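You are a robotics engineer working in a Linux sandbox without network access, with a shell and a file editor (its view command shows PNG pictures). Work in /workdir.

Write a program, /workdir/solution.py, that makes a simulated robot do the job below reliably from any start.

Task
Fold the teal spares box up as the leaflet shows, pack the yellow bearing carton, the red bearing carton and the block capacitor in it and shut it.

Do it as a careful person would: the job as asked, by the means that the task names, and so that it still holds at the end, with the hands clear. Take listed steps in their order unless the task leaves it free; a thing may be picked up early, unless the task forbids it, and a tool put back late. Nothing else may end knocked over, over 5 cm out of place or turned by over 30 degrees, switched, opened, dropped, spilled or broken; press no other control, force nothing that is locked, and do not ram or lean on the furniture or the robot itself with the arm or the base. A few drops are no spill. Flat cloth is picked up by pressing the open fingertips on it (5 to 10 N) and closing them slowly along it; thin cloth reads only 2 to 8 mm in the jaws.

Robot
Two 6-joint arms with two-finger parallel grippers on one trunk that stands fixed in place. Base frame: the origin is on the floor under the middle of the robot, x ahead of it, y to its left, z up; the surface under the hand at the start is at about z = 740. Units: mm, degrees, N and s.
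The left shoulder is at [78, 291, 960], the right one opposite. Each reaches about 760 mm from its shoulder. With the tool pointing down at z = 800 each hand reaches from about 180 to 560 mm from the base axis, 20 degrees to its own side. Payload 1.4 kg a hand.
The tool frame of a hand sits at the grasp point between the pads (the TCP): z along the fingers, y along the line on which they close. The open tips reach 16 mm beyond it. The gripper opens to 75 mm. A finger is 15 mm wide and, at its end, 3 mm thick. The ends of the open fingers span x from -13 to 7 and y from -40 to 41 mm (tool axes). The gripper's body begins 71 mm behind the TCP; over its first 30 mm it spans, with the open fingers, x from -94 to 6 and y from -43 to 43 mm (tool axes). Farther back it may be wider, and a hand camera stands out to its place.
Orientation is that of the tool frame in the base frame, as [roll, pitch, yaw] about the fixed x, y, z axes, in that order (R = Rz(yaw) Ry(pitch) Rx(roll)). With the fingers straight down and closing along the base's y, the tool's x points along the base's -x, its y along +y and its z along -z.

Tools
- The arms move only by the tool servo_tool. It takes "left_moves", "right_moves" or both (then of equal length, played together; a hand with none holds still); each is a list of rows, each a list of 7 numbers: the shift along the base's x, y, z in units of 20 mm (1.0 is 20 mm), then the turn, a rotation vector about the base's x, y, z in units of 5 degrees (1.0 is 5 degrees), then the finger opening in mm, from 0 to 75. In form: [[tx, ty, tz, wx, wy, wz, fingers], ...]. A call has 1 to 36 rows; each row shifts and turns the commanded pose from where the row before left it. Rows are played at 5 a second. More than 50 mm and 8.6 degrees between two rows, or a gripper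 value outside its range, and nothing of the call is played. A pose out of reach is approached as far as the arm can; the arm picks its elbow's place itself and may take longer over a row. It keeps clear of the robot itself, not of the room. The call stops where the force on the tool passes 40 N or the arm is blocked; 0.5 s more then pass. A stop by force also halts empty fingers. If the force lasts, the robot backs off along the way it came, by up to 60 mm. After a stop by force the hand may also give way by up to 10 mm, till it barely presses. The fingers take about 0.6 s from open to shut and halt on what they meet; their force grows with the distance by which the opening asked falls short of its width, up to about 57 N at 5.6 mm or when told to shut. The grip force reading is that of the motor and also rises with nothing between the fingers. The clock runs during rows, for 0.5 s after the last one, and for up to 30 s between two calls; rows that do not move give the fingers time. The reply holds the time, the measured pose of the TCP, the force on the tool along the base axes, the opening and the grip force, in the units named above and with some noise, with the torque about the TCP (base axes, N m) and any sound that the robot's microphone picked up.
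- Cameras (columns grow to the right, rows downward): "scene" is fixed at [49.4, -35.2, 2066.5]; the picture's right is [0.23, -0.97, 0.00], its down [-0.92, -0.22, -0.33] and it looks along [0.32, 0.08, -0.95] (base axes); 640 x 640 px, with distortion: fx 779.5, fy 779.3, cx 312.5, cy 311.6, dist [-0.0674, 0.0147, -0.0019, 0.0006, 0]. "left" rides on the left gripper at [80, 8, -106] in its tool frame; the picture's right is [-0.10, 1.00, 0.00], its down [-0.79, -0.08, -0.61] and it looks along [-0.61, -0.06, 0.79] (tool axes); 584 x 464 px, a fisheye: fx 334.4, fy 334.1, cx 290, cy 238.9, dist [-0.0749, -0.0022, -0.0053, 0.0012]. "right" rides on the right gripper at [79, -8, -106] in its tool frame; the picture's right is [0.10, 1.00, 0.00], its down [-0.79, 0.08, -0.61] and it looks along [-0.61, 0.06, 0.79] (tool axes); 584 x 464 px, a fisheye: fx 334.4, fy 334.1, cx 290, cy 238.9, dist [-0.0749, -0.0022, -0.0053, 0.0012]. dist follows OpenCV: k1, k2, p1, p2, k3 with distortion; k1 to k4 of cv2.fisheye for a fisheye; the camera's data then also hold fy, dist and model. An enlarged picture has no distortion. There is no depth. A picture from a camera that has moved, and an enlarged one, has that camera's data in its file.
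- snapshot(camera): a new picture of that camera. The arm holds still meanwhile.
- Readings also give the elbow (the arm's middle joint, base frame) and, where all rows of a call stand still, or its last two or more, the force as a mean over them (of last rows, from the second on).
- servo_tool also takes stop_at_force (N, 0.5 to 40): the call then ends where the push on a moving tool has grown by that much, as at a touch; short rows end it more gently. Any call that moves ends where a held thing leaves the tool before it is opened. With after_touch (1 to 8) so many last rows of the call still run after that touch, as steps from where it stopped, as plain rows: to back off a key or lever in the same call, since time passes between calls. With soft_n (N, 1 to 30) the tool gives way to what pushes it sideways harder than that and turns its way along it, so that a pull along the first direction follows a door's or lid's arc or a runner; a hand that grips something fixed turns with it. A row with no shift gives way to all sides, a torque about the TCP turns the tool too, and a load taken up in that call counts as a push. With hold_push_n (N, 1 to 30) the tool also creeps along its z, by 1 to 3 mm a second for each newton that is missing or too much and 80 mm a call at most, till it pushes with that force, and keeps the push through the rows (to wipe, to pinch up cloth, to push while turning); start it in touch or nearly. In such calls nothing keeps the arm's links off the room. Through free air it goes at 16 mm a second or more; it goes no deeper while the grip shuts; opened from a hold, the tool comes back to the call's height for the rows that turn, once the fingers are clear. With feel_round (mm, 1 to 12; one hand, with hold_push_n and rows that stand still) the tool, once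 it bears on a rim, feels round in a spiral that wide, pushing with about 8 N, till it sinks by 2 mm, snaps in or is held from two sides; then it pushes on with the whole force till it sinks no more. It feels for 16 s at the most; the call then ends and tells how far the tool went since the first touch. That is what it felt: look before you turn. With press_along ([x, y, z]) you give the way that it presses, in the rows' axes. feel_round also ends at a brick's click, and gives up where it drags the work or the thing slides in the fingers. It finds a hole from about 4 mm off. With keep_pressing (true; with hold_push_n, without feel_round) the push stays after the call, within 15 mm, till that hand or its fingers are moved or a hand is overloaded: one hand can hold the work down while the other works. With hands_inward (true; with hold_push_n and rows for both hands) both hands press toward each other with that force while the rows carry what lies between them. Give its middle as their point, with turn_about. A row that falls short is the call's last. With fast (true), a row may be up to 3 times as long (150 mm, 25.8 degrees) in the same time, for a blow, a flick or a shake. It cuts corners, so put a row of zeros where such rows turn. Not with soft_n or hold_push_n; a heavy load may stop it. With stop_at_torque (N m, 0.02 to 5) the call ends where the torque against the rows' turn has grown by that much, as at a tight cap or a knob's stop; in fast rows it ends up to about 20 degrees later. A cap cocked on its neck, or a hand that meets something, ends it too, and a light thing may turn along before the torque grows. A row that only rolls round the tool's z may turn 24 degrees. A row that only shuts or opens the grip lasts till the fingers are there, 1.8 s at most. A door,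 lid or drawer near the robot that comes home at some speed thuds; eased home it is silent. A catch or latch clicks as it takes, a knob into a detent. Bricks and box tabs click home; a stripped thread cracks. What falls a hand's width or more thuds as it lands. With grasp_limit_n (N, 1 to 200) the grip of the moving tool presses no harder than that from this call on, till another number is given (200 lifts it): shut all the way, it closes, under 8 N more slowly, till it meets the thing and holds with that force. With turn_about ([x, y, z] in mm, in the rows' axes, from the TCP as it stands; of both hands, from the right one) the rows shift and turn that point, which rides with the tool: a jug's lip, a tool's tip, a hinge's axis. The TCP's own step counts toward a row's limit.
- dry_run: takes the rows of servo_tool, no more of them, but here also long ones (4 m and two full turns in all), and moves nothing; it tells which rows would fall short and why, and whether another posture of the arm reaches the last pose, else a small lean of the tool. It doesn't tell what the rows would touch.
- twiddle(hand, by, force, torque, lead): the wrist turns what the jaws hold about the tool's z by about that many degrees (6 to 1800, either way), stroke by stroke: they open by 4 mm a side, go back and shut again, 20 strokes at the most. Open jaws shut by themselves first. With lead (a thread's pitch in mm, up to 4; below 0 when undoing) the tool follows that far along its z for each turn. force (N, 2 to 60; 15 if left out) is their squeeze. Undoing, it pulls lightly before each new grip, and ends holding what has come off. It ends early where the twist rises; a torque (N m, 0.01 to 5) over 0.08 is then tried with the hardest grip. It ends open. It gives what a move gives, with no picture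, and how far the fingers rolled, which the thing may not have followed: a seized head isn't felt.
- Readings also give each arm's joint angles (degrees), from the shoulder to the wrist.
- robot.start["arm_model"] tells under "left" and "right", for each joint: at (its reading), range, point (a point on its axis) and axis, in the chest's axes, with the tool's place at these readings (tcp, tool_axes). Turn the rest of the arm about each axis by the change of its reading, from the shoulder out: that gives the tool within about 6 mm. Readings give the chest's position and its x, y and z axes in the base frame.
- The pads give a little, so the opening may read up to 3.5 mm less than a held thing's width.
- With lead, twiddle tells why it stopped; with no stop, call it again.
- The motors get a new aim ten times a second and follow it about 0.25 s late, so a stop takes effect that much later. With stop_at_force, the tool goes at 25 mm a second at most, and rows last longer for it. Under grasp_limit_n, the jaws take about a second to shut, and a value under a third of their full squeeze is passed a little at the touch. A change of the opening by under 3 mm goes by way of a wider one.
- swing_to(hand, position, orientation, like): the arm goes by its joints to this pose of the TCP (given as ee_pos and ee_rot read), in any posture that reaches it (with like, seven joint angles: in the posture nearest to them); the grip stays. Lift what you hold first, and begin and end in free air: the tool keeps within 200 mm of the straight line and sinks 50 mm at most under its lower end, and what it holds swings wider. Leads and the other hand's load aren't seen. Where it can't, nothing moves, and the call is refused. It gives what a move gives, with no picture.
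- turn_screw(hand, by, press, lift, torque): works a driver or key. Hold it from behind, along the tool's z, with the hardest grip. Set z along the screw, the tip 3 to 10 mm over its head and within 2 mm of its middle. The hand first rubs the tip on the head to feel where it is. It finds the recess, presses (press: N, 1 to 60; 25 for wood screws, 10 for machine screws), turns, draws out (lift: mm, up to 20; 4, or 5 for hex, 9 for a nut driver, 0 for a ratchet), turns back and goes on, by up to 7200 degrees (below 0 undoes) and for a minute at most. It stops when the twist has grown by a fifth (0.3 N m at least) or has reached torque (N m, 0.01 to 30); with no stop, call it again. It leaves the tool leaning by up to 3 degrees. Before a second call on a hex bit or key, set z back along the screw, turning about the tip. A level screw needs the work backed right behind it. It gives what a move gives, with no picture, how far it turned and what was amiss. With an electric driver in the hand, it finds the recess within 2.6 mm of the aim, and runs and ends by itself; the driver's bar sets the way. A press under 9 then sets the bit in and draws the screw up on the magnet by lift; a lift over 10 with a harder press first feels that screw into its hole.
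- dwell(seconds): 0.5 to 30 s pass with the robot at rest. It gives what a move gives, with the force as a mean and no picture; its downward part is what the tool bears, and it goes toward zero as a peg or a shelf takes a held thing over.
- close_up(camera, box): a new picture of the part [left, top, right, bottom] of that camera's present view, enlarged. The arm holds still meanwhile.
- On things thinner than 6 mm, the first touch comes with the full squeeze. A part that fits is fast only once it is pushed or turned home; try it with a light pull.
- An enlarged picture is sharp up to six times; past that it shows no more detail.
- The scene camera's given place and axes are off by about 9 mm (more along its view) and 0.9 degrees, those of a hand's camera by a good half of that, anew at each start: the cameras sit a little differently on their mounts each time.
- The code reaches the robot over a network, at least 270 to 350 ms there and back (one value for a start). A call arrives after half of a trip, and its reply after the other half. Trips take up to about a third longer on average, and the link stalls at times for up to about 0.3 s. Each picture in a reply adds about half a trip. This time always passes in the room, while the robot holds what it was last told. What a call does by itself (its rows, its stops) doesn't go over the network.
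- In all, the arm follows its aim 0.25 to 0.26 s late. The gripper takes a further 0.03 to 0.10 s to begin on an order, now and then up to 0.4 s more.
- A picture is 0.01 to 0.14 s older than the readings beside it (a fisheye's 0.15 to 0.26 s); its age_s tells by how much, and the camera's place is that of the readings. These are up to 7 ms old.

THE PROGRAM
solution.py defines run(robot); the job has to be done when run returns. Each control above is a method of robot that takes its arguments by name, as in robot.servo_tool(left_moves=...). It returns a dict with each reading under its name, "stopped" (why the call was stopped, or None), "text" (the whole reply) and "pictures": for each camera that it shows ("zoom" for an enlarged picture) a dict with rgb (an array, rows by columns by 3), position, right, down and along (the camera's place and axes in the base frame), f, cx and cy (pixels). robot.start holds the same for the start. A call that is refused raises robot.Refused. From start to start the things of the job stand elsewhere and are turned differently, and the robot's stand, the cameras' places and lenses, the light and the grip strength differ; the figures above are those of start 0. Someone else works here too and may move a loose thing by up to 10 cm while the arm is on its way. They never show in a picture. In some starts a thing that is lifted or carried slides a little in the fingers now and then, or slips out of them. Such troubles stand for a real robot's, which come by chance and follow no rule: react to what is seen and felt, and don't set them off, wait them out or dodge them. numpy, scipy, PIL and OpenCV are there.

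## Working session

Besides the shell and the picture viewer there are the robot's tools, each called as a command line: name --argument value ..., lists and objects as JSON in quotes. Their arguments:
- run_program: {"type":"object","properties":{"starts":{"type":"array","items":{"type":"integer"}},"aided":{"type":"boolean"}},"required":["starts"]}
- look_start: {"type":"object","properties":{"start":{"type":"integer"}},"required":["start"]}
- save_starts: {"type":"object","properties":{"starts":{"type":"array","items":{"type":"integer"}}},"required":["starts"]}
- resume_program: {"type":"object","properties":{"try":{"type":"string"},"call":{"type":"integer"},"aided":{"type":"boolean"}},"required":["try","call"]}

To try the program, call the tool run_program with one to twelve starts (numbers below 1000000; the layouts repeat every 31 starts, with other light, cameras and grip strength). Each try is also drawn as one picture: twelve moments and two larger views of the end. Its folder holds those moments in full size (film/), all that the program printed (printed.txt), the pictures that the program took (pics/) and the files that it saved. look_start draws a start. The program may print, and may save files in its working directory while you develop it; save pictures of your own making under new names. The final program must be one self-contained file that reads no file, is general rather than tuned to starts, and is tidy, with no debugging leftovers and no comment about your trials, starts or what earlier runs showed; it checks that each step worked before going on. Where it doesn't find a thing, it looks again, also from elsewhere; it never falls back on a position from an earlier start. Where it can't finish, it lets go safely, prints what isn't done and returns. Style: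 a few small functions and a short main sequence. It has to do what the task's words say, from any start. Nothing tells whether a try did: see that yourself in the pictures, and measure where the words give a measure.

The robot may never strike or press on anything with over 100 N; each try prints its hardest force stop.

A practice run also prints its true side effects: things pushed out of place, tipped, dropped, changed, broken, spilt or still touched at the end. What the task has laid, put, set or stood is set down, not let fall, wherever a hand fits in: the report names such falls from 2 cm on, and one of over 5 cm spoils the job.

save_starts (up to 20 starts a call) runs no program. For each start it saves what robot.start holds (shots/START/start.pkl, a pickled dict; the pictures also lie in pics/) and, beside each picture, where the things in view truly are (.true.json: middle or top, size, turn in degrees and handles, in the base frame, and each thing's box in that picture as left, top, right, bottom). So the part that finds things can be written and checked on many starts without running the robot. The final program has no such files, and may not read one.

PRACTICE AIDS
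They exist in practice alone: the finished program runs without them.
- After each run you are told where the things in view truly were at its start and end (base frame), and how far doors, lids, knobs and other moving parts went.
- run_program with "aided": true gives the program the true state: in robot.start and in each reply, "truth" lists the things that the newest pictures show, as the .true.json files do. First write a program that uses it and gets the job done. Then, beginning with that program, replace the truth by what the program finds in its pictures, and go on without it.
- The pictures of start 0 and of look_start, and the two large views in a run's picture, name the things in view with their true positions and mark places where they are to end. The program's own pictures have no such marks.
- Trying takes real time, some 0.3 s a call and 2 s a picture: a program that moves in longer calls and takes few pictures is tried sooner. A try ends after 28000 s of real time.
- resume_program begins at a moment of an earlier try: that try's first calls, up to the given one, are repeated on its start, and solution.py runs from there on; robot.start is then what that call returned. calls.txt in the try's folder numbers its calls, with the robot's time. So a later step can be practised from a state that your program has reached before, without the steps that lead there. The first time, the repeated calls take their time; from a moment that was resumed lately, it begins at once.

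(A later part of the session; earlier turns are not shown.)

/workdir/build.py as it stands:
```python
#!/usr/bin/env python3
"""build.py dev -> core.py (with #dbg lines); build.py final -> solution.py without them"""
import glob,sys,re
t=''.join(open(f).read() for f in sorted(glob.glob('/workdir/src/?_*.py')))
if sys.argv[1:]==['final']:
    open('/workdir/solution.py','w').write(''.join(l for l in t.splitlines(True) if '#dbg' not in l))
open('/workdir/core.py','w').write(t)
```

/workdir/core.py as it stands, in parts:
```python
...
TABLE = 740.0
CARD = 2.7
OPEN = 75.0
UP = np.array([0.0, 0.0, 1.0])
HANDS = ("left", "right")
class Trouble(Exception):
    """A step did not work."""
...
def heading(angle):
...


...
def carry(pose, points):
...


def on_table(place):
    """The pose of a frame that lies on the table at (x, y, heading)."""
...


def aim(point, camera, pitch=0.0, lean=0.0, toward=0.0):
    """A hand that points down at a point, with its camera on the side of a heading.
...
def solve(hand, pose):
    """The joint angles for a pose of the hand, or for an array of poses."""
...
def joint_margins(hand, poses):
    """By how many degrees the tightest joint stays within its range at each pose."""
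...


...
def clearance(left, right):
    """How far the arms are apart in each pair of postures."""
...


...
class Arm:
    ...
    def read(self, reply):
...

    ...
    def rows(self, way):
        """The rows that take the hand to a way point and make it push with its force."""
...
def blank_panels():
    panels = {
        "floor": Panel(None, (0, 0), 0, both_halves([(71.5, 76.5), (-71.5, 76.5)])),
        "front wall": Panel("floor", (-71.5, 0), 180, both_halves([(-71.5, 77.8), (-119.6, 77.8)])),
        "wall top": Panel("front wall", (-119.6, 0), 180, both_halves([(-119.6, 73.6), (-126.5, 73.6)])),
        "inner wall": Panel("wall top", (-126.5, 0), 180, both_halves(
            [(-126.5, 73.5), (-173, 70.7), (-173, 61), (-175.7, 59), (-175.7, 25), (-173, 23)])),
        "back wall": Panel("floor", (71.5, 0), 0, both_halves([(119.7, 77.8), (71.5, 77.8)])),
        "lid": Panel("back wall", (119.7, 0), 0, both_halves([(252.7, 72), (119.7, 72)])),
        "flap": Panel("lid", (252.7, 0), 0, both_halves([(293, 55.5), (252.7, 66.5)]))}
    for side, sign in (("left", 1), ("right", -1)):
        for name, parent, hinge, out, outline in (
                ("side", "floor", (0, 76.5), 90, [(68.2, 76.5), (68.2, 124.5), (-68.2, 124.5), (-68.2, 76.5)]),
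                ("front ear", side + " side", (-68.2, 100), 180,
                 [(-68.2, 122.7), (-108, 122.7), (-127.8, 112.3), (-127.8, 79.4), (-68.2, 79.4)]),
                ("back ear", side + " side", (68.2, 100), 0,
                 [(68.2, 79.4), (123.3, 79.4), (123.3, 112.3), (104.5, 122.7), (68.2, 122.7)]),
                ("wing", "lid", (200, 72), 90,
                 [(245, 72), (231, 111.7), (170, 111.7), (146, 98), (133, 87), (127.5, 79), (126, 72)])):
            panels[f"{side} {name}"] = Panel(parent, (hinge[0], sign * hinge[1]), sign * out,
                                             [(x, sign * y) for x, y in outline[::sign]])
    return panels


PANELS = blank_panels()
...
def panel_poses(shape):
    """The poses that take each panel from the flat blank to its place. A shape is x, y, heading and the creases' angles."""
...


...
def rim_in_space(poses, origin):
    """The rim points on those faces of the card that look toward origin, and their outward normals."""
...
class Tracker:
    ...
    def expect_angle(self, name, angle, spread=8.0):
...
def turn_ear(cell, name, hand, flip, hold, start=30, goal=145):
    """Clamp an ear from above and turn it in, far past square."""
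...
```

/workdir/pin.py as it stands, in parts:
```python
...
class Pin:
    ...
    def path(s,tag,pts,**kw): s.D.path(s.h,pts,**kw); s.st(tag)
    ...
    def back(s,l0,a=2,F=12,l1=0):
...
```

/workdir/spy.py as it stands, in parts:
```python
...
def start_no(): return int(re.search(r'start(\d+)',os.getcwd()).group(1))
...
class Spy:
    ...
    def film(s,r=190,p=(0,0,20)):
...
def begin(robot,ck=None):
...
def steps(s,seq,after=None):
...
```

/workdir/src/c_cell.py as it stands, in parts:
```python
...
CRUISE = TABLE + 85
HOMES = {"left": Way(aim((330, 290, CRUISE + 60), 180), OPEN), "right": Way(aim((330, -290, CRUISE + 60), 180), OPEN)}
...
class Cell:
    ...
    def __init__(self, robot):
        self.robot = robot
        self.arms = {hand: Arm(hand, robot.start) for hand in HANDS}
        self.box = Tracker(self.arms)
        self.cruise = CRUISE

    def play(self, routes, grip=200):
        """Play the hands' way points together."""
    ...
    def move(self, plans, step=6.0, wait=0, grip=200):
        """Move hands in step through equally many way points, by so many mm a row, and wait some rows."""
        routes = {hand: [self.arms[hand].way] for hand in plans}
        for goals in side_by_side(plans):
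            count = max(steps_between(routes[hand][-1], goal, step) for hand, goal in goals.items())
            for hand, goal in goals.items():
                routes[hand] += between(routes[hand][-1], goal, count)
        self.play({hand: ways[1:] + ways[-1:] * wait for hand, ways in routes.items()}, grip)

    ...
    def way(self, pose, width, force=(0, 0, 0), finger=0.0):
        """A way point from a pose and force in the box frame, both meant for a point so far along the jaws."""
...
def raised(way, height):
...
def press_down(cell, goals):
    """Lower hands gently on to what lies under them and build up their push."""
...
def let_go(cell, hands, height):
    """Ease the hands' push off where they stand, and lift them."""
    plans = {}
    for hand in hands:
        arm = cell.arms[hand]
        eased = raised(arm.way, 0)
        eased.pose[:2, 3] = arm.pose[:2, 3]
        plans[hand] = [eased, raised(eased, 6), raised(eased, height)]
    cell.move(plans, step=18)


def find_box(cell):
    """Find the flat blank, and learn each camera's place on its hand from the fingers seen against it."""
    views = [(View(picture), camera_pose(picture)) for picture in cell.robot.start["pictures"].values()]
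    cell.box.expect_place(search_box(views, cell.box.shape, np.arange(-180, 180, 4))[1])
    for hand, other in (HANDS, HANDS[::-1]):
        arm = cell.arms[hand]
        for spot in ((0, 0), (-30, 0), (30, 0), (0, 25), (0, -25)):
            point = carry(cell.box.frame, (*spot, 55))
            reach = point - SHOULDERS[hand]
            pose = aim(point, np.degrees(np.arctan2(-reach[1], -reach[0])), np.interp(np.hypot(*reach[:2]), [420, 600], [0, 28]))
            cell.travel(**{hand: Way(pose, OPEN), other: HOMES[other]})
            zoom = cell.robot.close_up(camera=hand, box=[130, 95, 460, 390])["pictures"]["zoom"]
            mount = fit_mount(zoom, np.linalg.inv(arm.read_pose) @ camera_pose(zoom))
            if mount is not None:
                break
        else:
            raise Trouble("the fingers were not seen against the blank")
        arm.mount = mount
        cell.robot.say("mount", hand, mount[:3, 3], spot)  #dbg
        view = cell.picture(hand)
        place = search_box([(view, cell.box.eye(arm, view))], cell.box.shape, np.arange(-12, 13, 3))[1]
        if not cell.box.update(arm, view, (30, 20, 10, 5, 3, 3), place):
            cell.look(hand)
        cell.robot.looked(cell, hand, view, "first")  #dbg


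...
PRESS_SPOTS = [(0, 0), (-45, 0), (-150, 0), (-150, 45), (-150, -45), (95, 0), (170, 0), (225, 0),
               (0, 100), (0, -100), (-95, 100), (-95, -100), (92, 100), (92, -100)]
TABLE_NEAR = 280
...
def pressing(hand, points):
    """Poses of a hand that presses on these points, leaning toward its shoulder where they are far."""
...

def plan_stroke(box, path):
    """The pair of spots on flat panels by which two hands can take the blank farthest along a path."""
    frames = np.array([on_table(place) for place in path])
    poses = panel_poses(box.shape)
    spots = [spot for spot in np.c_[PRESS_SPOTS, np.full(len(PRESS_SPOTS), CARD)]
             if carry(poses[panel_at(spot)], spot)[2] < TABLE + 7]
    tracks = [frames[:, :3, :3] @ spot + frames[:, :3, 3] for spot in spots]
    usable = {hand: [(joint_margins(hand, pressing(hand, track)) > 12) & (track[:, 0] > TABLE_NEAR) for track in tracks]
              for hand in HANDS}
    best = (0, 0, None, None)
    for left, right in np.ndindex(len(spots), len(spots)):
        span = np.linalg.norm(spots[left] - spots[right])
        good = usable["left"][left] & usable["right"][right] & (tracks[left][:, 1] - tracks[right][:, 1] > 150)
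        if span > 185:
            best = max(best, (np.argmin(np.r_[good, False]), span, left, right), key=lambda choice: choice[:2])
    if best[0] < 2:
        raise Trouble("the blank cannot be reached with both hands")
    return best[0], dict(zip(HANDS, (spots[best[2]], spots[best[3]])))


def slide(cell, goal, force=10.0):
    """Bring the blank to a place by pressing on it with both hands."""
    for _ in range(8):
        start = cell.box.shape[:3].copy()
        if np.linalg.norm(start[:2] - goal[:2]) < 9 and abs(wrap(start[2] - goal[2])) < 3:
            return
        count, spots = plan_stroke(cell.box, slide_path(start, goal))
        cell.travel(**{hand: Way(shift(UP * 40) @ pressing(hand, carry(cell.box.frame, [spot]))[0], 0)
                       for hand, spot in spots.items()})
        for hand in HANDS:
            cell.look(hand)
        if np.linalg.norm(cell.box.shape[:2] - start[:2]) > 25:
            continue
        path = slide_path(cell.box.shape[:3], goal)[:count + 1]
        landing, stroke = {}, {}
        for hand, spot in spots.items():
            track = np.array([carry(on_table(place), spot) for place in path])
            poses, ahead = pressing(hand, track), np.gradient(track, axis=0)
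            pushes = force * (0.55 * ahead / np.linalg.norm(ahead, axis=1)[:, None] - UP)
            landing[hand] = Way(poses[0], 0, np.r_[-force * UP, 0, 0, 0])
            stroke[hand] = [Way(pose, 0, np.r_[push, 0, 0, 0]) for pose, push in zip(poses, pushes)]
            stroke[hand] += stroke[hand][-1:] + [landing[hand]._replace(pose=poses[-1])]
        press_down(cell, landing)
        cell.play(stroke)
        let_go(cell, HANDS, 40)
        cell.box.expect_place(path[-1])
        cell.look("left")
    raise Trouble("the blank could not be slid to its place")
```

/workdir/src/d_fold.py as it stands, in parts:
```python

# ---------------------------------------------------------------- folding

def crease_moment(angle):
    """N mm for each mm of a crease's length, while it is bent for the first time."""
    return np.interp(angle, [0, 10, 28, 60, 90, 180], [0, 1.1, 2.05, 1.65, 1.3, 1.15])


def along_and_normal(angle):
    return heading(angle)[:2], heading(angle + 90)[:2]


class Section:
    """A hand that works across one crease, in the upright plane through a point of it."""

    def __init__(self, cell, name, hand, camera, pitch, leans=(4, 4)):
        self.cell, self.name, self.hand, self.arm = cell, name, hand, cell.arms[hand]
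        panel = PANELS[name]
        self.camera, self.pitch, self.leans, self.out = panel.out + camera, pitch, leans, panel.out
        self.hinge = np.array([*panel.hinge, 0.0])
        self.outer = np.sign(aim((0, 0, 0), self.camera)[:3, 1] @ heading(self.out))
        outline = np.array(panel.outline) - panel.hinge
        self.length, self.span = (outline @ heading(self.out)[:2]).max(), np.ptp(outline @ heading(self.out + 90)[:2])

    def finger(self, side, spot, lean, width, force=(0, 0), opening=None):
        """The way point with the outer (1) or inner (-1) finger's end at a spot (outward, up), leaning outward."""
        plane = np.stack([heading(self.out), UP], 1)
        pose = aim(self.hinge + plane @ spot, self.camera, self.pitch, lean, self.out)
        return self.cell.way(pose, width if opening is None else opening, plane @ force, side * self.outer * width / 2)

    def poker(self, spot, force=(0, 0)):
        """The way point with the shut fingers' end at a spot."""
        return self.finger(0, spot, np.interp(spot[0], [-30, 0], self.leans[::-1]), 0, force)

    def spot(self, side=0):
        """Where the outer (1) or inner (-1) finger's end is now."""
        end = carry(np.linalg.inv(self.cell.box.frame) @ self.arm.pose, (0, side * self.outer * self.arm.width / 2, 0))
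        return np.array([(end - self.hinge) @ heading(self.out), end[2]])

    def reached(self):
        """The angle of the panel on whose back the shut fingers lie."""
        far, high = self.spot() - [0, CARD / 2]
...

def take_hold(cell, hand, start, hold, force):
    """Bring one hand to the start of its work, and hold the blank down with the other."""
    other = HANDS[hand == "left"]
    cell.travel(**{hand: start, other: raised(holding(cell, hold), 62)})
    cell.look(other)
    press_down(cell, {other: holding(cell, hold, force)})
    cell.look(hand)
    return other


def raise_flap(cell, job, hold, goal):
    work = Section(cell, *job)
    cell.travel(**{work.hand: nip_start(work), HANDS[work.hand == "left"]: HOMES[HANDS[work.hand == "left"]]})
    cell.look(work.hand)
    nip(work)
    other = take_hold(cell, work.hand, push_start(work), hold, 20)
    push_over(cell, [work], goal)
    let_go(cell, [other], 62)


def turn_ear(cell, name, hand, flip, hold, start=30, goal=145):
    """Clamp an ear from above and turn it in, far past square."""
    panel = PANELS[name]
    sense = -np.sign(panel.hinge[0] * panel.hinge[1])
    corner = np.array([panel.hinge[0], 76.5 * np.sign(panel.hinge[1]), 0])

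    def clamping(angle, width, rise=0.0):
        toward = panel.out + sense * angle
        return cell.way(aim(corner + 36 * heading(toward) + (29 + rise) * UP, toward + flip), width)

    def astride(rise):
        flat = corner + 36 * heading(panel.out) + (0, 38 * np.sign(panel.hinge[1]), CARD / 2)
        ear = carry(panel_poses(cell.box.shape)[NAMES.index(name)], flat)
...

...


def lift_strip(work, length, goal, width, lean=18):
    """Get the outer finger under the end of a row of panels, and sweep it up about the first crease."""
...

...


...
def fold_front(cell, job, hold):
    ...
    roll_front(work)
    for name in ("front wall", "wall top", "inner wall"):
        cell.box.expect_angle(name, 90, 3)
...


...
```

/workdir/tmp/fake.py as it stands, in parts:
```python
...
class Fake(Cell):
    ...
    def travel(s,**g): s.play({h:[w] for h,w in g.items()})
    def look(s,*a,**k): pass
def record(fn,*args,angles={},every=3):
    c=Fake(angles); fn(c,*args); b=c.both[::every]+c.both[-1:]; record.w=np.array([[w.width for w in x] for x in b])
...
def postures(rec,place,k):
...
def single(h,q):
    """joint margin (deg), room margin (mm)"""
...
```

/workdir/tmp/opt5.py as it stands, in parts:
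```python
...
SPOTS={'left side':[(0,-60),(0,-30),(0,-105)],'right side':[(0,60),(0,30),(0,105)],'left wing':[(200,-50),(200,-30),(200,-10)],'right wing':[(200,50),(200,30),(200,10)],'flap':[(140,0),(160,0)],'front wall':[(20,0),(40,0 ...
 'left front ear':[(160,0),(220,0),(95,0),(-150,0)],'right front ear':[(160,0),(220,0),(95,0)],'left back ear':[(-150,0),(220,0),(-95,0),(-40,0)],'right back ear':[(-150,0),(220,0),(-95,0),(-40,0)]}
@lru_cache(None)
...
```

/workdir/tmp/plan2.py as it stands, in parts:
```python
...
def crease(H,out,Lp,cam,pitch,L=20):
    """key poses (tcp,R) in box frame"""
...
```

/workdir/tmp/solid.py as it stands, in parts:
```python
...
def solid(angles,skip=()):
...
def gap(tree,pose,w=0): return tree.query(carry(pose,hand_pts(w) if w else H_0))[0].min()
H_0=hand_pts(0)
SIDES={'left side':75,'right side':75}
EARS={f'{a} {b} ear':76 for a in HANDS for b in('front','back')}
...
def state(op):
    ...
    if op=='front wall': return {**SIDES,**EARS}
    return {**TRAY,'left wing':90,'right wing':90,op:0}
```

View /workdir/tmp/a.png

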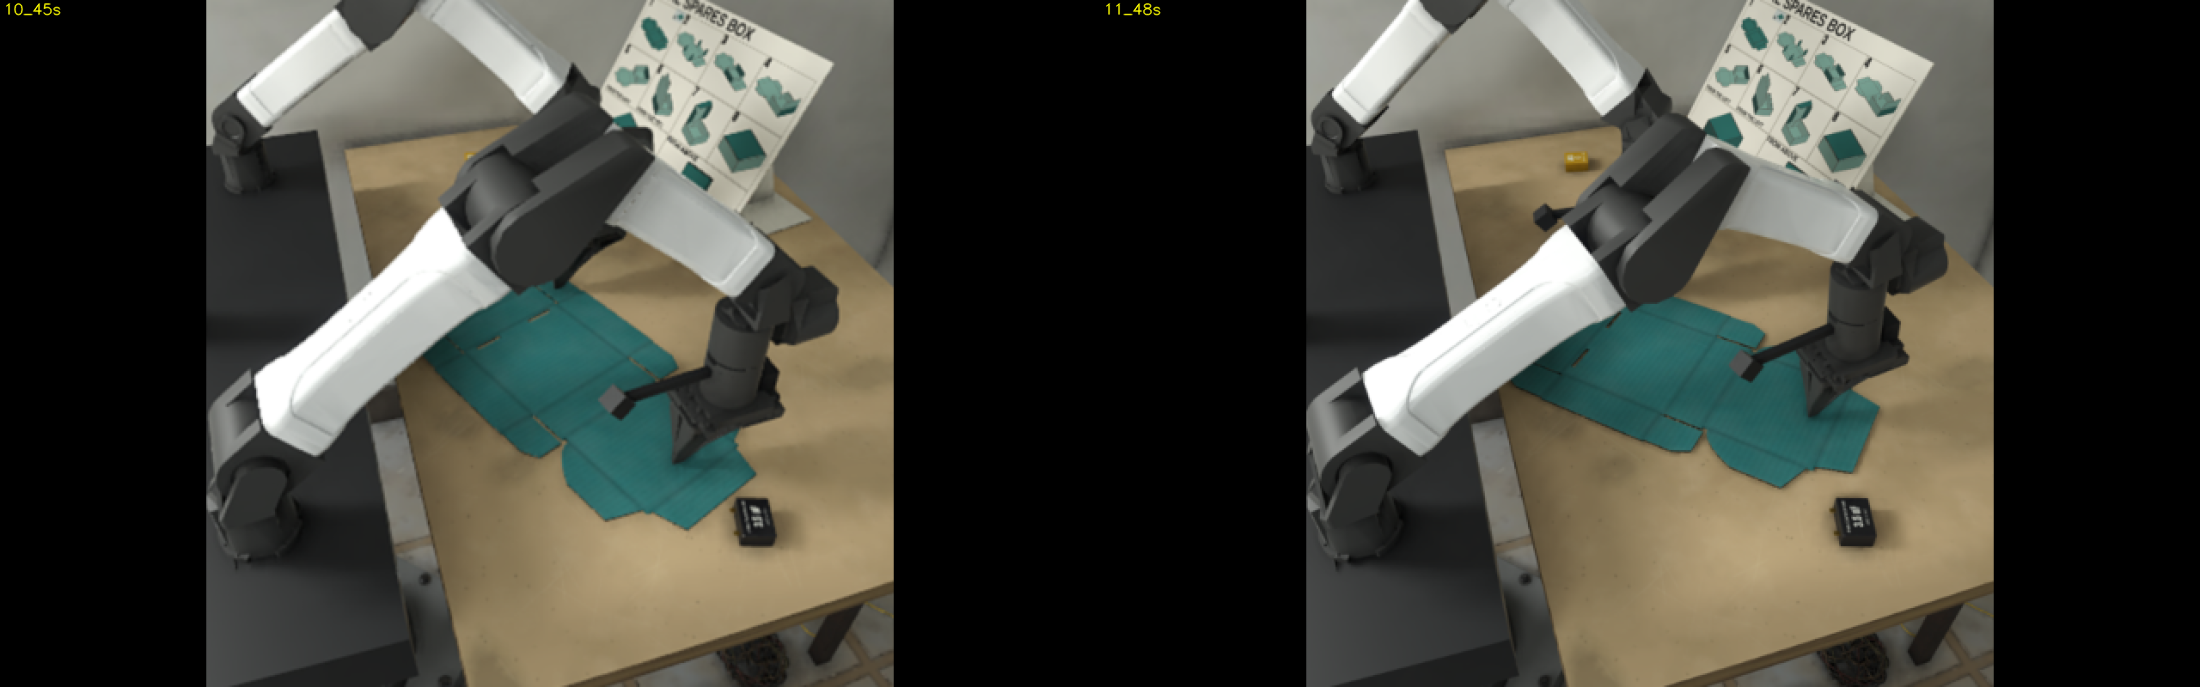

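```bash
cd /workdir
python3 - <<'E'
p='src/c_cell.py'; s=open(p).read()
s=s.replace('''        self.cruise = CRUISE
''','''        self.cruise = CRUISE
        self.holder = None
''')
s=s.replace('''        routes = {hand: [self.arms[hand].way] for hand in plans}
        for goals''','''        if self.holder and self.holder not in plans:
            hold, (ways,) = self.arms[self.holder].way, plans.values()
            plans = {**plans, self.holder: [hold._replace(push=np.r_[-way.push[:2], hold.push[2:]]) for way in ways]}
        routes = {hand: [self.arms[hand].way] for hand in plans}
        for goals''')
s=s.replace('''        """Move hands in step through equally many way points, by so many mm a row, and wait some rows."""''','''        """Move hands in step through way points, by so many mm a row; a holding hand bears the other's push."""''')
s=s.replace('''    plans = {}
    for hand in hands:
        arm = cell.arms[hand]
        eased''','''    plans, cell.holder = {}, None
    for hand in hands:
        arm = cell.arms[hand]
        eased''')
s=s.replace('''def find_box(cell):''','''def sweep(cell, paths, stride):
    """Lead hands along arcs, a stride ahead of where they have got to, and push harder when they fall behind."""
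    last, done, effort = min(map(len, paths.values())) - 1, 0, 1.0
    for _ in range(last // stride + 12):
        target = min(done + stride, last)
        middle = (done + target + 1) // 2
        plans = {}
        for hand, ways in paths.items():
            push = ways[middle].push * min(effort, 24 / np.linalg.norm(ways[middle].push[:3]))
            plans[hand] = [ways[middle]._replace(push=push), ways[target]._replace(push=push)]
        cell.move(plans, step=9)
        done = int(np.mean([np.argmin([np.linalg.norm((way.pose - cell.arms[hand].pose)[:3, 3]) for way in ways])
                            for hand, ways in paths.items()]))
        cell.robot.say("   sweep", target, done, effort)  #dbg
        if done >= last - 3:
            return
        effort = np.clip(effort + (target - done - 1) / (3 * stride), 0.8, 2.6)
    raise Trouble("a panel would not bend far enough")


def find_box(cell):''')
a=s.index("def plan_stroke"); b=s.index("def slide(")
s=s[:a]+'''def plan_stroke(box, path):
    """The pair of spots on flat panels by which two hands can take the blank farthest along a path."""
    frames = np.array([on_table(place) for place in path])
    rim = rim_in_space(panel_poses(box.shape), UP)[0]
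    standing = rim[rim[:, 2] > TABLE + 15]
    spots = [spot for spot in np.c_[PRESS_SPOTS, np.full(len(PRESS_SPOTS), CARD)]
             if np.linalg.norm((standing - carry(box.frame, spot))[:, :2], axis=1).min(initial=99) > 58]
    tracks = [frames[:, :3, :3] @ spot + frames[:, :3, 3] for spot in spots]
    poses = {hand: np.array([pressing(hand, track) for track in tracks]) for hand in HANDS}
    joints = {hand: solve(hand, poses[hand]) for hand in HANDS}
    usable = {hand: (joint_margins(hand, poses[hand]) > 10) & (np.array(tracks)[..., 0] > TABLE_NEAR) for hand in HANDS}
    best = (0, 0, None, None)
    for left, right in np.ndindex(len(spots), len(spots)):
        span = np.linalg.norm(spots[left] - spots[right])
        if span > 165 and usable["left"][left, 0] and usable["right"][right, 0]:
            good = usable["left"][left] & usable["right"][right] & (clearance(joints["left"][left], joints["right"][right]) > 30)
            merit = min(span, 300) - abs(spots[left][1]) - abs(spots[right][1])
            best = max(best, (np.argmin(np.r_[good, False]), merit, left, right), key=lambda choice: choice[:2])
    if best[0] < 2:
        raise Trouble("the blank cannot be reached with both hands")
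    return best[0], dict(zip(HANDS, (spots[best[2]], spots[best[3]])))


'''+s[b:]
s=s.replace("def slide(cell, goal, force=10.0)","def slide(cell, goal, force=7.0)")
open(p,'w').write(s)

p='src/d_fold.py'; s=open(p).read()
ear=s[s.index("def turn_ear"):s.index("def lift_strip")]
s='''

# ---------------------------------------------------------------- folding

def crease_moment(angle):
    """N mm for each mm of a crease's length, while it is bent for the first time."""
    return np.interp(angle, [0, 10, 28, 60, 90, 180], [0, 1.1, 2.05, 1.65, 1.3, 1.15])


def along_and_normal(angle):
    return heading(angle)[:2], heading(angle + 90)[:2]


class Section:
    """A hand that works across one crease, in the upright plane through a point of it."""

    def __init__(self, cell, name, hand, camera, pitch, leans=(4, 4)):
        self.cell, self.name, self.hand = cell, name, hand
        panel = PANELS[name]
        self.camera, self.pitch, self.leans, self.out = panel.out + camera, pitch, leans, panel.out
        self.hinge = np.array([*panel.hinge, 6.3 * abs(np.sin(np.radians(pitch)))])
        self.outer = np.sign(aim((0, 0, 0), self.camera)[:3, 1] @ heading(self.out))
        outline = np.array(panel.outline) - panel.hinge
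        self.length = 46.5 if name == "inner wall" else (outline @ heading(self.out)[:2]).max()
        self.span = np.ptp(outline @ heading(self.out + 90)[:2])

    def finger(self, side, spot, lean, width, force=(0, 0), opening=None):
        """The way point with the outer (1) or inner (-1) finger's end at a spot (outward, up), leaning outward."""
        plane = np.stack([heading(self.out), UP], 1)
        pose = aim(self.hinge + plane @ spot, self.camera, self.pitch, lean, self.out)
        return self.cell.way(pose, width if opening is None else opening, plane @ force, side * self.outer * width / 2)

    def poker(self, spot, force=(0, 0)):
        """The way point with the shut fingers' end at a spot."""
        return self.finger(0, spot, np.interp(spot[0], [-30, 0], self.leans[::-1]), 0, force)

    def pushing(self, angle, share=1.0):
        """The way point that bends the panel at an angle: on its edge up to upright, then on its back."""
        along, normal = along_and_normal(angle)
        on_back = np.interp(angle, [75, 100], [0, 1])
        radius = self.length - 11 * on_back
        spot = CARD / 2 * ([0, 1] - normal) + radius * along + (1 - on_back) * np.array([3.5, -5]) - 2.5 * on_back * normal
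        dip = np.interp(angle, [8, 20, 30, 60, 85, 100, 150, 180], [-8, 0, 6, 12, 18, 23, 67, 90])
        force = crease_moment(max(angle, 22)) * self.span / radius / np.sin(np.radians(max(angle, 22) - dip))
        return self.poker(spot, -share * force * heading(dip)[:2])

    def move(self, ways, **how):
        self.cell.move({self.hand: ways}, **how)


def other_hand(hand):
    return HANDS[hand == "left"]


def nip(cell, *job):
    """Press the blank down with one finger and lift a panel's edge with the other, till it stays a little raised."""
    work = Section(cell, *job)
    inner, width = (-22, CARD), min(work.length + 27, OPEN)
    cell.travel(**{work.hand: work.finger(-1, (-22, 62), 2, width), other_hand(work.hand): HOMES[other_hand(work.hand)]})
    cell.look(work.hand)
    level = np.degrees(CARD / width) + 0.4
    rest = work.finger(-1, inner, level, width)._replace(push=np.r_[-10 * UP, 0, 0, 0])
    press_down(cell, {work.hand: rest})
    work.move([work.finger(-1, inner, level, work.length + 22, opening=0)._replace(push=rest.push)], wait=4, grip=5)
    width = work.length + 20
    work.move([work.finger(-1, inner, lean, width, (0, -25), 0) for lean in (level, 0, -4, -8, -12, -15, -18)], grip=15)
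    work.move([work.finger(-1, inner, -18, width, (0, -force), OPEN) for force in (15, 5, 1)]
              + [work.finger(-1, (-22, 40), -8, width, opening=OPEN)], step=13)


def push_start(work):
    return work.poker((work.length + 11, 62))


def push_over(cell, works, goal):
    """Push raised edges toward their creases till the panels stand, then bend them far over so that they stay up."""
    def together(ways, **how):
        cell.move({work.hand: ways(work) for work in works}, **how)

    press_down(cell, {work.hand: work.poker((work.length + 11, 0), (0, -2)) for work in works})
    together(lambda work: [work.poker((work.length + 3, 0.5), (-force, -1.5)) for force in (0.5, 3, 6)]
             + [work.pushing(angle) for angle in (8, 8, 12, 16, 20)], step=3)
    sweep(cell, {work.hand: [work.pushing(angle) for angle in np.r_[20:70, 70:goal + 1:1.5]] for work in works}, 11)
    together(lambda work: [work.pushing(angle, 0.3) for angle in np.linspace(goal, 100, 6)]
             + [work.pushing(100, 0), work.poker((22, 40)), work.poker((25, 70))], step=11)
    for work in works:
        cell.box.expect_angle(work.name, 0.61 * goal - 12, 5)


def holding(cell, hold, force=0.0):
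    spot, *posture = hold
    return cell.way(aim((*spot, CARD), *posture), 0, (0, 0, -force))


def take_hold(cell, hand, start, hold, force):
    """Bring one hand to the start of its work, and hold the blank down with the other."""
    other = other_hand(hand)
    cell.travel(**{hand: start, other: raised(holding(cell, hold), 62)})
    cell.look(other)
    press_down(cell, {other: holding(cell, hold, force)})
    cell.holder = other
    cell.look(hand)


def raise_pair(cell, jobs, goal):
    """Stand two opposite panels up; each hand bears the push of the other."""
    works = [Section(cell, *job, (16, 26)) for job in jobs]
    cell.travel(**{work.hand: push_start(work) for work in works})
    for work in works:
        cell.look(work.hand)
    push_over(cell, works, goal)


def raise_flap(cell, job, hold, goal):
    work = Section(cell, *job)
    take_hold(cell, work.hand, push_start(work), hold, 20)
    push_over(cell, [work], goal)
    let_go(cell, [cell.holder], 62)


'''+ear.replace("    other = take_hold","    take_hold").replace("[other]","[cell.holder]")+'''def lifting(work, side, length, angle, lean, width, under):
    """The way point at which a leaning finger carries the end of a row of panels up about the first crease."""
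    along, normal = along_and_normal(angle)
    spot = length * along + CARD / 2 * ([0, 1] - normal) - under * heading(90 - lean)[:2] + [3.5 * (side < 1), 0]
    force = crease_moment(0.75 * max(angle, 8)) * work.span / length
    return work.finger(side, spot, lean, width, force * normal - np.interp(angle, [0, 20, 50], [4, 3.5, 0]) * along)


def get_under(work, side, length, lean, width):
    press_down(work.cell, {work.hand: work.finger(side, (length + 10, 0.5), lean, width, (0, -2.5))})
    work.move([work.finger(side, (length + 3.5 * (side < 1) - 1, 1), lean, width, force) for force in ((-1, -2), (-3.5, -1))], step=3)


def rolling(work, angle):
    along, normal = along_and_normal(90 + angle)
    spot = (-3.4, 49.5) + 34 * along - 4.8 * normal
    force = np.interp(angle, [0, 50, 140], [2.5, 7, 5]) * (normal - 0.2 * along)
    return work.finger(-1, spot, np.interp(angle, [100, 150], [20, 6]), np.interp(angle, [90, 150], [45, 30]), force)


def fold_front(cell, job, hold, kind=0):
    """Push the strip up and over the ears with the inner finger, then squeeze the two walls together."""
    work = Section(cell, *job)
    if kind == 0:
        take_hold(cell, work.hand, work.finger(1, (111, 62), 18, 28), hold, 22)
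        get_under(work, 1, 101.5, 18, 28)
        sweep(cell, {work.hand: [lifting(work, 1, 100, angle, 18, 28, np.interp(angle, [4, 70], [6, 16])) for angle in range(4, 96)]}, 12)
        work.move([work.finger(1, spot, 18, 28) for spot in ((20, 82), (60, 66), (85, 70), (100, 105))], step=14)
        work.move([work.finger(-1, (85, 105), 20, 45), work.finger(-1, (85, 62), 20, 45)], step=12)
        work.move([work.finger(-1, spot, 20, 45, (-force, 0)) for spot, force in
                   (((62, 64), 0), ((40, 74), 1), ((18, 81), 2), ((4, 82), 2.5))], step=9)
    else:
        take_hold(cell, work.hand, work.finger(-1, (111, 62), 24, 0), hold, 22)
        get_under(work, -1, 101.5, 24, 0)
        sweep(cell, {work.hand: [lifting(work, -1, 100, angle, np.interp(angle, [40, 80], [24, 20]), np.interp(angle, [45, 85], [0, 45]),
                                         np.interp(angle, [4, 85], [6, 17])) for angle in range(4, 91)]}, 12)
    cell.robot.film()  #dbg
    sweep(cell, {work.hand: [rolling(work, angle) for angle in range(0, 151)]}, 18)
    cell.robot.film()  #dbg
    work.move([work.finger(0, (-3.4 - 0.2 * opening, 18), 0, opening) for opening in (24, 16)], wait=1)
    work.move([work.finger(0, (-3.4, 18), 0, 0)], wait=4, grip=40)
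    work.move([work.finger(0, (-3.4, height), 0, 30) for height in (18, 18, 18, 75)], step=14)
    for name in ("front wall", "wall top", "inner wall", "left side", "right side", "left front ear", "right front ear"):
        cell.box.expect_angle(name, 90, 3)
    let_go(cell, [cell.holder], 62)


def shut_lid(cell, job, hold):
    work, clamp = Section(cell, *job), Section(cell, "front wall", *hold)

    def closing(angle):
        along, normal = along_and_normal(90 + angle)
        return work.finger(1, (0, 49.5) + 112 * along - 3 * normal, 18, 60, 2.5 * (normal - 0.5 * along))

    cell.travel(**{work.hand: work.finger(1, (191, 70), 18, 60), clamp.hand: clamp.finger(0, (-3.4, 75), 0, 36)})
    cell.look(clamp.hand)
    clamp.move([clamp.finger(0, (-3.4, 24), 0, 36)], step=10)
    clamp.move([clamp.finger(0, (-3.4, 24), 0, 0, (0, -4))], wait=3)
    cell.holder = clamp.hand
    cell.look(work.hand)
    get_under(work, 1, 182.5, 18, 60)
    sweep(cell, {work.hand: [lifting(work, 1, 181, angle, 18, 60, np.interp(angle, [0, 25, 70], [1, 6, 18])) for angle in range(1, 91)]}, 10)
    work.move([closing(angle) for angle in (0, 7, 14, 20)], step=8)
    cell.holder = None
    cell.robot.film()  #dbg
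    clamp.move([clamp.finger(0, spot, 0, 36) for spot in ((-3.4, 24), (-3.4, 24), (-3.4, 24), (5, 60), (110, 70))], step=14)
    sweep(cell, {work.hand: [closing(angle) for angle in range(20, 93)]}, 10)
'''
open(p,'w').write(s)
E
./build.py && cd tmp && python3 - <<'E'
s=open('fake.py').read()
s=s.replace("def record(","core.sweep=lambda cell,paths,stride: cell.move({h:w[::stride]+w[-1:] for h,w in paths.items()})\ndef record(")
open('fake.py','w').write(s)
E
cat > q6.py <<'E'
from solid import *
# nip options
for name,pl in [('left side',(375,-65,-30)),('right side',(375,-65,-30)),('inner wall',(360,50,-82)),('left wing',(360,50,-82)),('right wing',(360,50,-82)),('flap',(360,50,-82))]:
    t=solid(state(name if name!='inner wall' else 'front wall')) if 'side' not in name else None
    for h in HANDS:
        for k in (90,-90):
            o=[]
            for p in (-15,-8,0,8,15):
                rec=record(nip,name,h,k,p,every=3); i=HANDS.index(h); s=single(h,postures(rec,pl,i))
                g=min(gap(t,P,w) for P,w in zip(rec[0][:,i],record.w[:,i])) if t else 99
                if min(s)>3: o.append(f"{p}:({s[0]:.0f},{s[1]:.0f},{s[2]:.0f},g{g:.0f})")
            if o: print(name,h,k,*o)
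E
python3 q6.py
```

```text
left side left 90 0:(6,108,58,g99) 8:(30,101,72,g99) 15:(44,88,86,g99)
left side right 90 -8:(3,130,45,g99) 0:(15,110,58,g99) 8:(21,89,72,g99) 15:(25,73,86,g99)
left side right -90 -15:(18,52,134,g99) -8:(15,59,116,g99) 0:(12,70,96,g99) 8:(8,86,77,g99) 15:(4,102,62,g99)
right side left -90 15:(14,20,160,g99)
right side right -90 -15:(21,92,86,g99) -8:(26,71,106,g99) 0:(31,46,131,g99) 8:(36,21,148,g99)
inner wall left 90 -15:(23,110,83,g1) -8:(30,86,107,g1) 0:(40,57,135,g1) 8:(39,27,160,g1)
left wing right 90 -15:(25,139,98,g69) -8:(22,133,97,g69) 0:(18,129,95,g69) 8:(14,126,66,g52) 15:(10,127,49,g36)
left wing right -90 -15:(16,125,60,g25) -8:(21,126,59,g37) 0:(25,122,56,g52) 8:(28,121,53,g67) 15:(31,124,51,g69)
right wing right 90 -15:(28,32,181,g25) -8:(31,28,176,g38) 0:(35,24,170,g52) 8:(32,21,165,g67) 15:(29,20,160,g69)
right wing right -90 -15:(22,40,163,g69) -8:(19,38,147,g69) 0:(13,38,151,g69) 8:(8,41,156,g52)
flap right -90 -15:(17,152,56,g1) -8:(27,139,66,g4) 0:(39,114,91,g14) 8:(50,85,122,g27) 15:(44,60,142,g37)
```

```bash
cd /workdir && cat > solution.py <<'E'
import sys; sys.path.insert(0,'/workdir')
from spy import *
def run(robot):
    s,c=begin(robot); V=start_no()//31
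    R=np.arange(0,125,3.)
    def chk(h,*names): s.film(); c.look(h)
    def single(n,h,k,p0,p,hold,g): return (n.replace(' ','_'),lambda:(nip(c,n,h,k,p0),raise_flap(c,(n,h,k,p),hold,g),chk(h,n)))
    def ear(n,h,fl,hold): return (n.replace(' ','_'),lambda:(turn_ear(c,n,h,fl,hold),chk(h,n)))
    def sl(n,*p): return (n,lambda:slide(c,np.array(p,float)))
    B=sl('B',360,50,-82)
    ears=[ear('left back ear','right',0,((-150,0),-120,0,0,0)),ear('right back ear','right',180,((-150,0),-90,0,12,180)),
          ear('left front ear','left',0,((160,0),-150,0,0,0)),ear('right front ear','left',180,((220,0),-150,0,0,0))]
    front=[('nip',lambda:nip(c,'inner wall','left',90,0)),('front',lambda:(fold_front(c,('front wall','left',90,-15),((40,0),-120,0,12,-60),V%2),chk('left')))]
    lid=[single('left wing','right',90,0,-30,((200,-30),150,0,22,180),172),single('right wing','right',-90,-5,-30,((200,30),-120,0,22,-150),172),single('flap','right',-90,5,0,((140,0),120,0,22,180),178)]
    shut=('shut',lambda:(shut_lid(c,('back wall','right',-90,30),('left',90,-15)),s.film(),let_go(c,['right'],50),s.film()))
    seq=[('find',lambda:find_box(c))]
    sides=('sides',lambda:(nip(c,'left side','left',90,6),nip(c,'right side','right',-90,0),raise_pair(c,[('left side','left',90,15),('right side','right',-90,-15)],145),chk('left')))
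    if V<2: seq+=[sl('A',375,-65,-30),sides,B]+ears+front+lid+[shut]
    else: seq+=[B]+lid+front
    steps(s,seq)
E
```

```text
(no output)
```

run_program --starts '[22,53,82]' --aided true

```text
start 22: the program ran to its end; ended at 154 s after 85 calls; force stops 0; side effects: none; picture: runs/023_start22/film.png
truly, at the start (base frame, mm): teal spares box middle [483.0, 2.0, 741.0], turned -157.0 degrees; bearing carton middle [335.0, 324.0, 748.0], turned 118.0 degrees; teal spares box inside top [484.0, 0.0, 743.0], turned -157.0 degrees; bearing carton middle [542.0, 443.0, 748.0], turned -41.0 degrees; block capacitor middle [280.0, -210.0, 750.0], turned 137.0 degrees; teal spares box inner wall middle [425.0, 140.0, 741.0], turned to 0.0 degrees (shut 90.0, open 0.0); teal spares box wall top middle [435.0, 115.0, 741.0], turned to -0.0 degrees (shut 90.0, open 0.0); teal spares box right side middle [391.0, -38.0, 741.0], turned to -0.0 degrees (shut 90.0, open 0.0); teal spares box right front ear middle [353.0, 52.0, 741.0], turned to -0.0 degrees (shut 90.0, open 0.0); teal spares box front wall middle [446.0, 90.0, 741.0], turned to -0.0 degrees (shut 90.0, open 0.0); teal spares box right back ear middle [428.0, -125.0, 741.0], turned to 0.0 degrees (shut 90.0, open 0.0); teal spares box left front ear middle [538.0, 131.0, 741.0], turned to -0.0 degrees (shut 90.0, open 0.0); teal spares box back wall middle [521.0, -87.0, 741.0], turned to -0.0 degrees (shut 90.0, open 0.0); teal spares box right lid wing middle [474.0, -208.0, 741.0], turned to 0.0 degrees (shut 90.0, open 0.0); teal spares box left side middle [576.0, 41.0, 741.0], turned to -0.0 degrees (shut 90.0, open 0.0); teal spares box lid middle [556.0, -170.0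, 741.0], turned to 0.0 degrees (shut 90.0, open 0.0)
truly, at the end (base frame, mm): teal spares box middle [349.0, -107.0, 742.0], turned -119.0 degrees; bearing carton middle [335.0, 324.0, 748.0], turned 118.0 degrees; teal spares box inside top [351.0, -108.0, 743.0], turned -119.0 degrees; bearing carton middle [542.0, 443.0, 748.0], turned -41.0 degrees; block capacitor middle [280.0, -210.0, 750.0], turned 137.0 degrees; teal spares box right side middle [308.0, -184.0, 763.0], turned to 64.8 degrees (shut 90.0, open 0.0); teal spares box left side middle [397.0, -21.0, 750.0], turned to 20.4 degrees (shut 90.0, open 0.0); teal spares box right front ear middle [222.0, -137.0, 763.0], turned to -0.5 degrees (shut 90.0, open 0.0); teal spares box right back ear middle [391.0, -230.0, 763.0], turned to -0.9 degrees (shut 90.0, open 0.0); teal spares box left back ear middle [480.0, -67.0, 750.0], turned to 0.2 degrees (shut 90.0, open 0.0); teal spares box front wall middle [265.0, -61.0, 742.0], turned to 0.0 degrees (shut 90.0, open 0.0); teal spares box back wall middle [433.0, -154.0, 742.0], turned to -0.0 degrees (shut 90.0, open 0.0); teal spares box left front ear middle [312.0, 26.0, 750.0], turned to -0.0 degrees (shut 90.0, open 0.0); teal spares box wall top middle [241.0, -48.0, 742.0], turned to -0.0 degrees (shut 90.0, open 0.0); teal spares box inner wall middle [218.0, -35.0, 742.0], turned to -0.0 degrees (shut 90.0, open 0.0); teal spares box left lid wing middle [559.0, -120.0, 742.0], turned to 0.4 degrees (shut 90.0, open 0.0)
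truly, parts that move: teal spares box inner wall turns from 90 (shut) to 0 (open) degrees: 0 at the start, 0 to 0 on the way, -0 at the end; teal spares box wall top turns from 90 (shut) to 0 (open) degrees: -0 at the start, -0 to -0 on the way, -0 at the end; teal spares box right side turns from 90 (shut) to 0 (open) degrees: -0 at the start, -0 to 115.3 on the way, 64.8 at the end; teal spares box right front ear turns from 90 (shut) to 0 (open) degrees: -0 at the start, -0.5 to -0 on the way, -0.5 at the end; teal spares box front wall turns from 90 (shut) to 0 (open) degrees: -0 at the start, -0 to 0.3 on the way, 0 at the end; teal spares box right back ear turns from 90 (shut) to 0 (open) degrees: 0 at the start, -0.9 to 0.1 on the way, -0.9 at the end; teal spares box left front ear turns from 90 (shut) to 0 (open) degrees: -0 at the start, -0 to -0 on the way, -0 at the end; teal spares box back wall turns from 90 (shut) to 0 (open) degrees: -0 at the start, -0 to 0.9 on the way, -0 at the end

start 53: the program ran to its end; ended at 157 s after 84 calls; force stops 0; side effects: none; picture: runs/023_start53/film.png
truly, at the start (base frame, mm): teal spares box middle [483.0, 2.0, 741.0], turned -157.0 degrees; bearing carton middle [335.0, 324.0, 748.0], turned 118.0 degrees; teal spares box inside top [484.0, 0.0, 743.0], turned -157.0 degrees; bearing carton middle [542.0, 443.0, 748.0], turned -41.0 degrees; block capacitor middle [280.0, -210.0, 750.0], turned 137.0 degrees; teal spares box right side middle [391.0, -38.0, 741.0], turned to -0.0 degrees (shut 90.0, open 0.0); teal spares box right back ear middle [428.0, -125.0, 741.0], turned to 0.0 degrees (shut 90.0, open 0.0); teal spares box right front ear middle [353.0, 52.0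, 741.0], turned to -0.0 degrees (shut 90.0, open 0.0); teal spares box inner wall middle [425.0, 140.0, 741.0], turned to 0.0 degrees (shut 90.0, open 0.0); teal spares box right lid wing middle [474.0, -208.0, 741.0], turned to 0.0 degrees (shut 90.0, open 0.0); teal spares box wall top middle [435.0, 115.0, 741.0], turned to -0.0 degrees (shut 90.0, open 0.0); teal spares box back wall middle [521.0, -86.0, 741.0], turned to -0.0 degrees (shut 90.0, open 0.0); teal spares box front wall middle [446.0, 90.0, 741.0], turned to -0.0 degrees (shut 90.0, open 0.0); teal spares box lid middle [556.0, -170.0, 741.0], turned to 0.0 degrees (shut 90.0, open 0.0); teal spares box left front ear middle [538.0, 131.0, 741.0], turned to -0.0 degrees (shut 90.0, open 0.0); teal spares box left side middle [576.0, 41.0, 741.0], turned to -0.0 degrees (shut 90.0, open 0.0)
truly, at the end (base frame, mm): teal spares box middle [388.0, -45.0, 742.0], turned -121.0 degrees; bearing carton middle [335.0, 324.0, 748.0], turned 118.0 degrees; teal spares box inside top [389.0, -46.0, 743.0], turned -121.0 degrees; bearing carton middle [542.0, 443.0, 748.0], turned -41.0 degrees; block capacitor middle [280.0, -210.0, 750.0], turned 137.0 degrees; teal spares box lid middle [548.0, -141.0, 742.0], turned to 0.0 degrees (shut 90.0, open 0.0); teal spares box left front ear middle [356.0, 91.0, 742.0], turned to 0.0 degrees (shut 90.0, open 0.0); teal spares box inner wall middle [259.0, 32.0, 742.0], turned to 0.0 degrees (shut 90.0, open 0.0); teal spares box wall top middle [282.0, 18.0, 742.0], turned to -0.0 degrees (shut 90.0, open 0.0); teal spares box front wall middle [306.0, 4.0, 742.0], turned to -0.0 degrees (shut 90.0, open 0.0); teal spares box back wall middle [470.0, -94.0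, 742.0], turned to -0.1 degrees (shut 90.0, open 0.0); teal spares box left lid wing middle [597.0, -65.0, 742.0], turned to 0.3 degrees (shut 90.0, open 0.0); teal spares box right lid wing middle [504.0, -220.0, 742.0], turned to 0.5 degrees (shut 90.0, open 0.0); teal spares box lid flap middle [621.0, -185.0, 742.0], turned to 0.3 degrees (shut 90.0, open 0.0); teal spares box right back ear middle [418.0, -179.0, 748.0], turned to 0.2 degrees (shut 90.0, open 0.0); teal spares box left back ear middle [521.0, -8.0, 742.0], turned to 0.2 degrees (shut 90.0, open 0.0)
truly, parts that move: teal spares box right side turns from 90 (shut) to 0 (open) degrees: -0 at the start, -0 to 37.2 on the way, 15.7 at the end; teal spares box right back ear turns from 90 (shut) to 0 (open) degrees: 0 at the start, 0 to 0.2 on the way, 0.2 at the end; teal spares box right front ear turns from 90 (shut) to 0 (open) degrees: -0 at the start, -0 to 0.2 on the way, 0.1 at the end; teal spares box inner wall turns from 90 (shut) to 0 (open) degrees: 0 at the start, 0 to 0 on the way, 0 at the end; teal spares box right lid wing turns from 90 (shut) to 0 (open) degrees: 0 at the start, 0 to 0.5 on the way, 0.5 at the end; teal spares box wall top turns from 90 (shut) to 0 (open) degrees: -0 at the start, -0 to -0 on the way, -0 at the end; teal spares box back wall turns from 90 (shut) to 0 (open) degrees: -0 at the start, -0.1 to 0.1 on the way, -0.1 at the end; teal spares box front wall turns from 90 (shut) to 0 (open) degrees: -0 at the start, -0 to 0.2 on the way, -0 at the end

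start 82: the program ran to its end; ended at 233 s after 114 calls; force stops 0; side effects: none; picture: runs/023_start82/film.png
truly, at the start (base frame, mm): teal spares box middle [403.0, -59.0, 741.0], turned 139.0 degrees; bearing carton middle [419.0, 452.0, 748.0], turned -101.0 degrees; teal spares box inside top [402.0, -60.0, 743.0], turned 139.0 degrees; bearing carton middle [552.0, 269.0, 748.0], turned 132.0 degrees; block capacitor middle [418.0, -336.0, 750.0], turned 151.0 degrees; teal spares box back wall middle [340.0, -131.0, 741.0], turned to -0.0 degrees (shut 90.0, open 0.0); teal spares box right back ear middle [264.0, -65.0, 741.0], turned to 0.0 degrees (shut 90.0, open 0.0); teal spares box lid middle [281.0, -200.0, 741.0], turned to 0.0 degrees (shut 90.0, open 0.0); teal spares box right side middle [327.0, 7.0, 741.0], turned to -0.0 degrees (shut 90.0, open 0.0); teal spares box right front ear middle [391.0, 81.0, 741.0], turned to -0.0 degrees (shut 90.0, open 0.0); teal spares box right lid wing middle [211.0, -143.0, 741.0], turned to 0.0 degrees (shut 90.0, open 0.0); teal spares box left back ear middle [416.0, -197.0, 741.0], turned to 0.0 degrees (shut 90.0, open 0.0); teal spares box left side middle [479.0, -125.0, 741.0], turned to -0.0 degrees (shut 90.0, open 0.0); teal spares box left lid wing middle [347.0, -261.0, 741.0], turned to 0.0 degrees (shut 90.0, open 0.0); teal spares box front wall middle [465.0, 13.0, 741.0], turned to -0.0 degrees (shut 90.0, open 0.0); teal spares box lid flap middle [225.0, -265.0, 741.0], turned to 0.0 degrees (shut 90.0, open 0.0)
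truly, at the end (base frame, mm): teal spares box middle [363.0, 39.0, 742.0], turned -175.0 degrees; teal spares box inside top [363.0, 37.0, 743.0], turned -175.0 degrees; bearing carton middle [552.0, 269.0, 748.0], turned 132.0 degrees; block capacitor middle [418.0, -336.0, 750.0], turned 151.0 degrees; teal spares box lid middle [381.0, -146.0, 741.0], turned to 0.1 degrees (shut 90.0, open 0.0); teal spares box right lid wing middle [310.0, -156.0, 760.0], turned to 93.2 degrees (shut 90.0, open 0.0); teal spares box left lid wing middle [456.0, -142.0, 759.0], turned to 78.6 degrees (shut 90.0, open 0.0); teal spares box lid flap middle [389.0, -232.0, 742.0], turned to 0.7 degrees (shut 90.0, open 0.0); teal spares box back wall middle [372.0, -56.0, 742.0], turned to -0.1 degrees (shut 90.0, open 0.0); teal spares box right back ear middle [272.0, -65.0, 742.0], turned to 0.2 degrees (shut 90.0, open 0.0); teal spares box left back ear middle [472.0, -46.0, 742.0], turned to 0.2 degrees (shut 90.0, open 0.0); teal spares box right side middle [263.0, 30.0, 742.0], turned to 0.2 degrees (shut 90.0, open 0.0); teal spares box left side middle [463.0, 48.0, 742.0], turned to 0.3 degrees (shut 90.0, open 0.0); teal spares box front wall middle [354.0, 134.0, 742.0], turned to -0.0 degrees (shut 90.0, open 0.0); teal spares box right front ear middle [254.0, 127.0, 742.0], turned to 0.0 degrees (shut 90.0, open 0.0); teal spares box left front ear middle [454.0, 145.0, 742.0], turned to 0.0 degrees (shut 90.0, open 0.0)
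truly, parts that move: teal spares box back wall turns from 90 (shut) to 0 (open) degrees: -0 at the start, -0.4 to -0 on the way, -0.1 at the end; teal spares box right back ear turns from 90 (shut) to 0 (open) degrees: 0 at the start, 0 to 0.3 on the way, 0.2 at the end; teal spares box lid turns from 90 (shut) to 0 (open) degrees: 0 at the start, 0 to 0.3 on the way, 0.1 at the end; teal spares box right side turns from 90 (shut) to 0 (open) degrees: -0 at the start, -0 to 0.3 on the way, 0.2 at the end; teal spares box right front ear turns from 90 (shut) to 0 (open) degrees: -0 at the start, -0 to -0 on the way, 0 at the end; teal spares box right lid wing turns from 90 (shut) to 0 (open) degrees: 0 at the start, 0 to 171.4 on the way, 93.2 at the end; teal spares box left back ear turns from 90 (shut) to 0 (open) degrees: 0 at the start, 0 to 0.3 on the way, 0.2 at the end; teal spares box left side turns from 90 (shut) to 0 (open) degrees: -0 at the start, -0 to 0.3 on the way, 0.3 at the end
```

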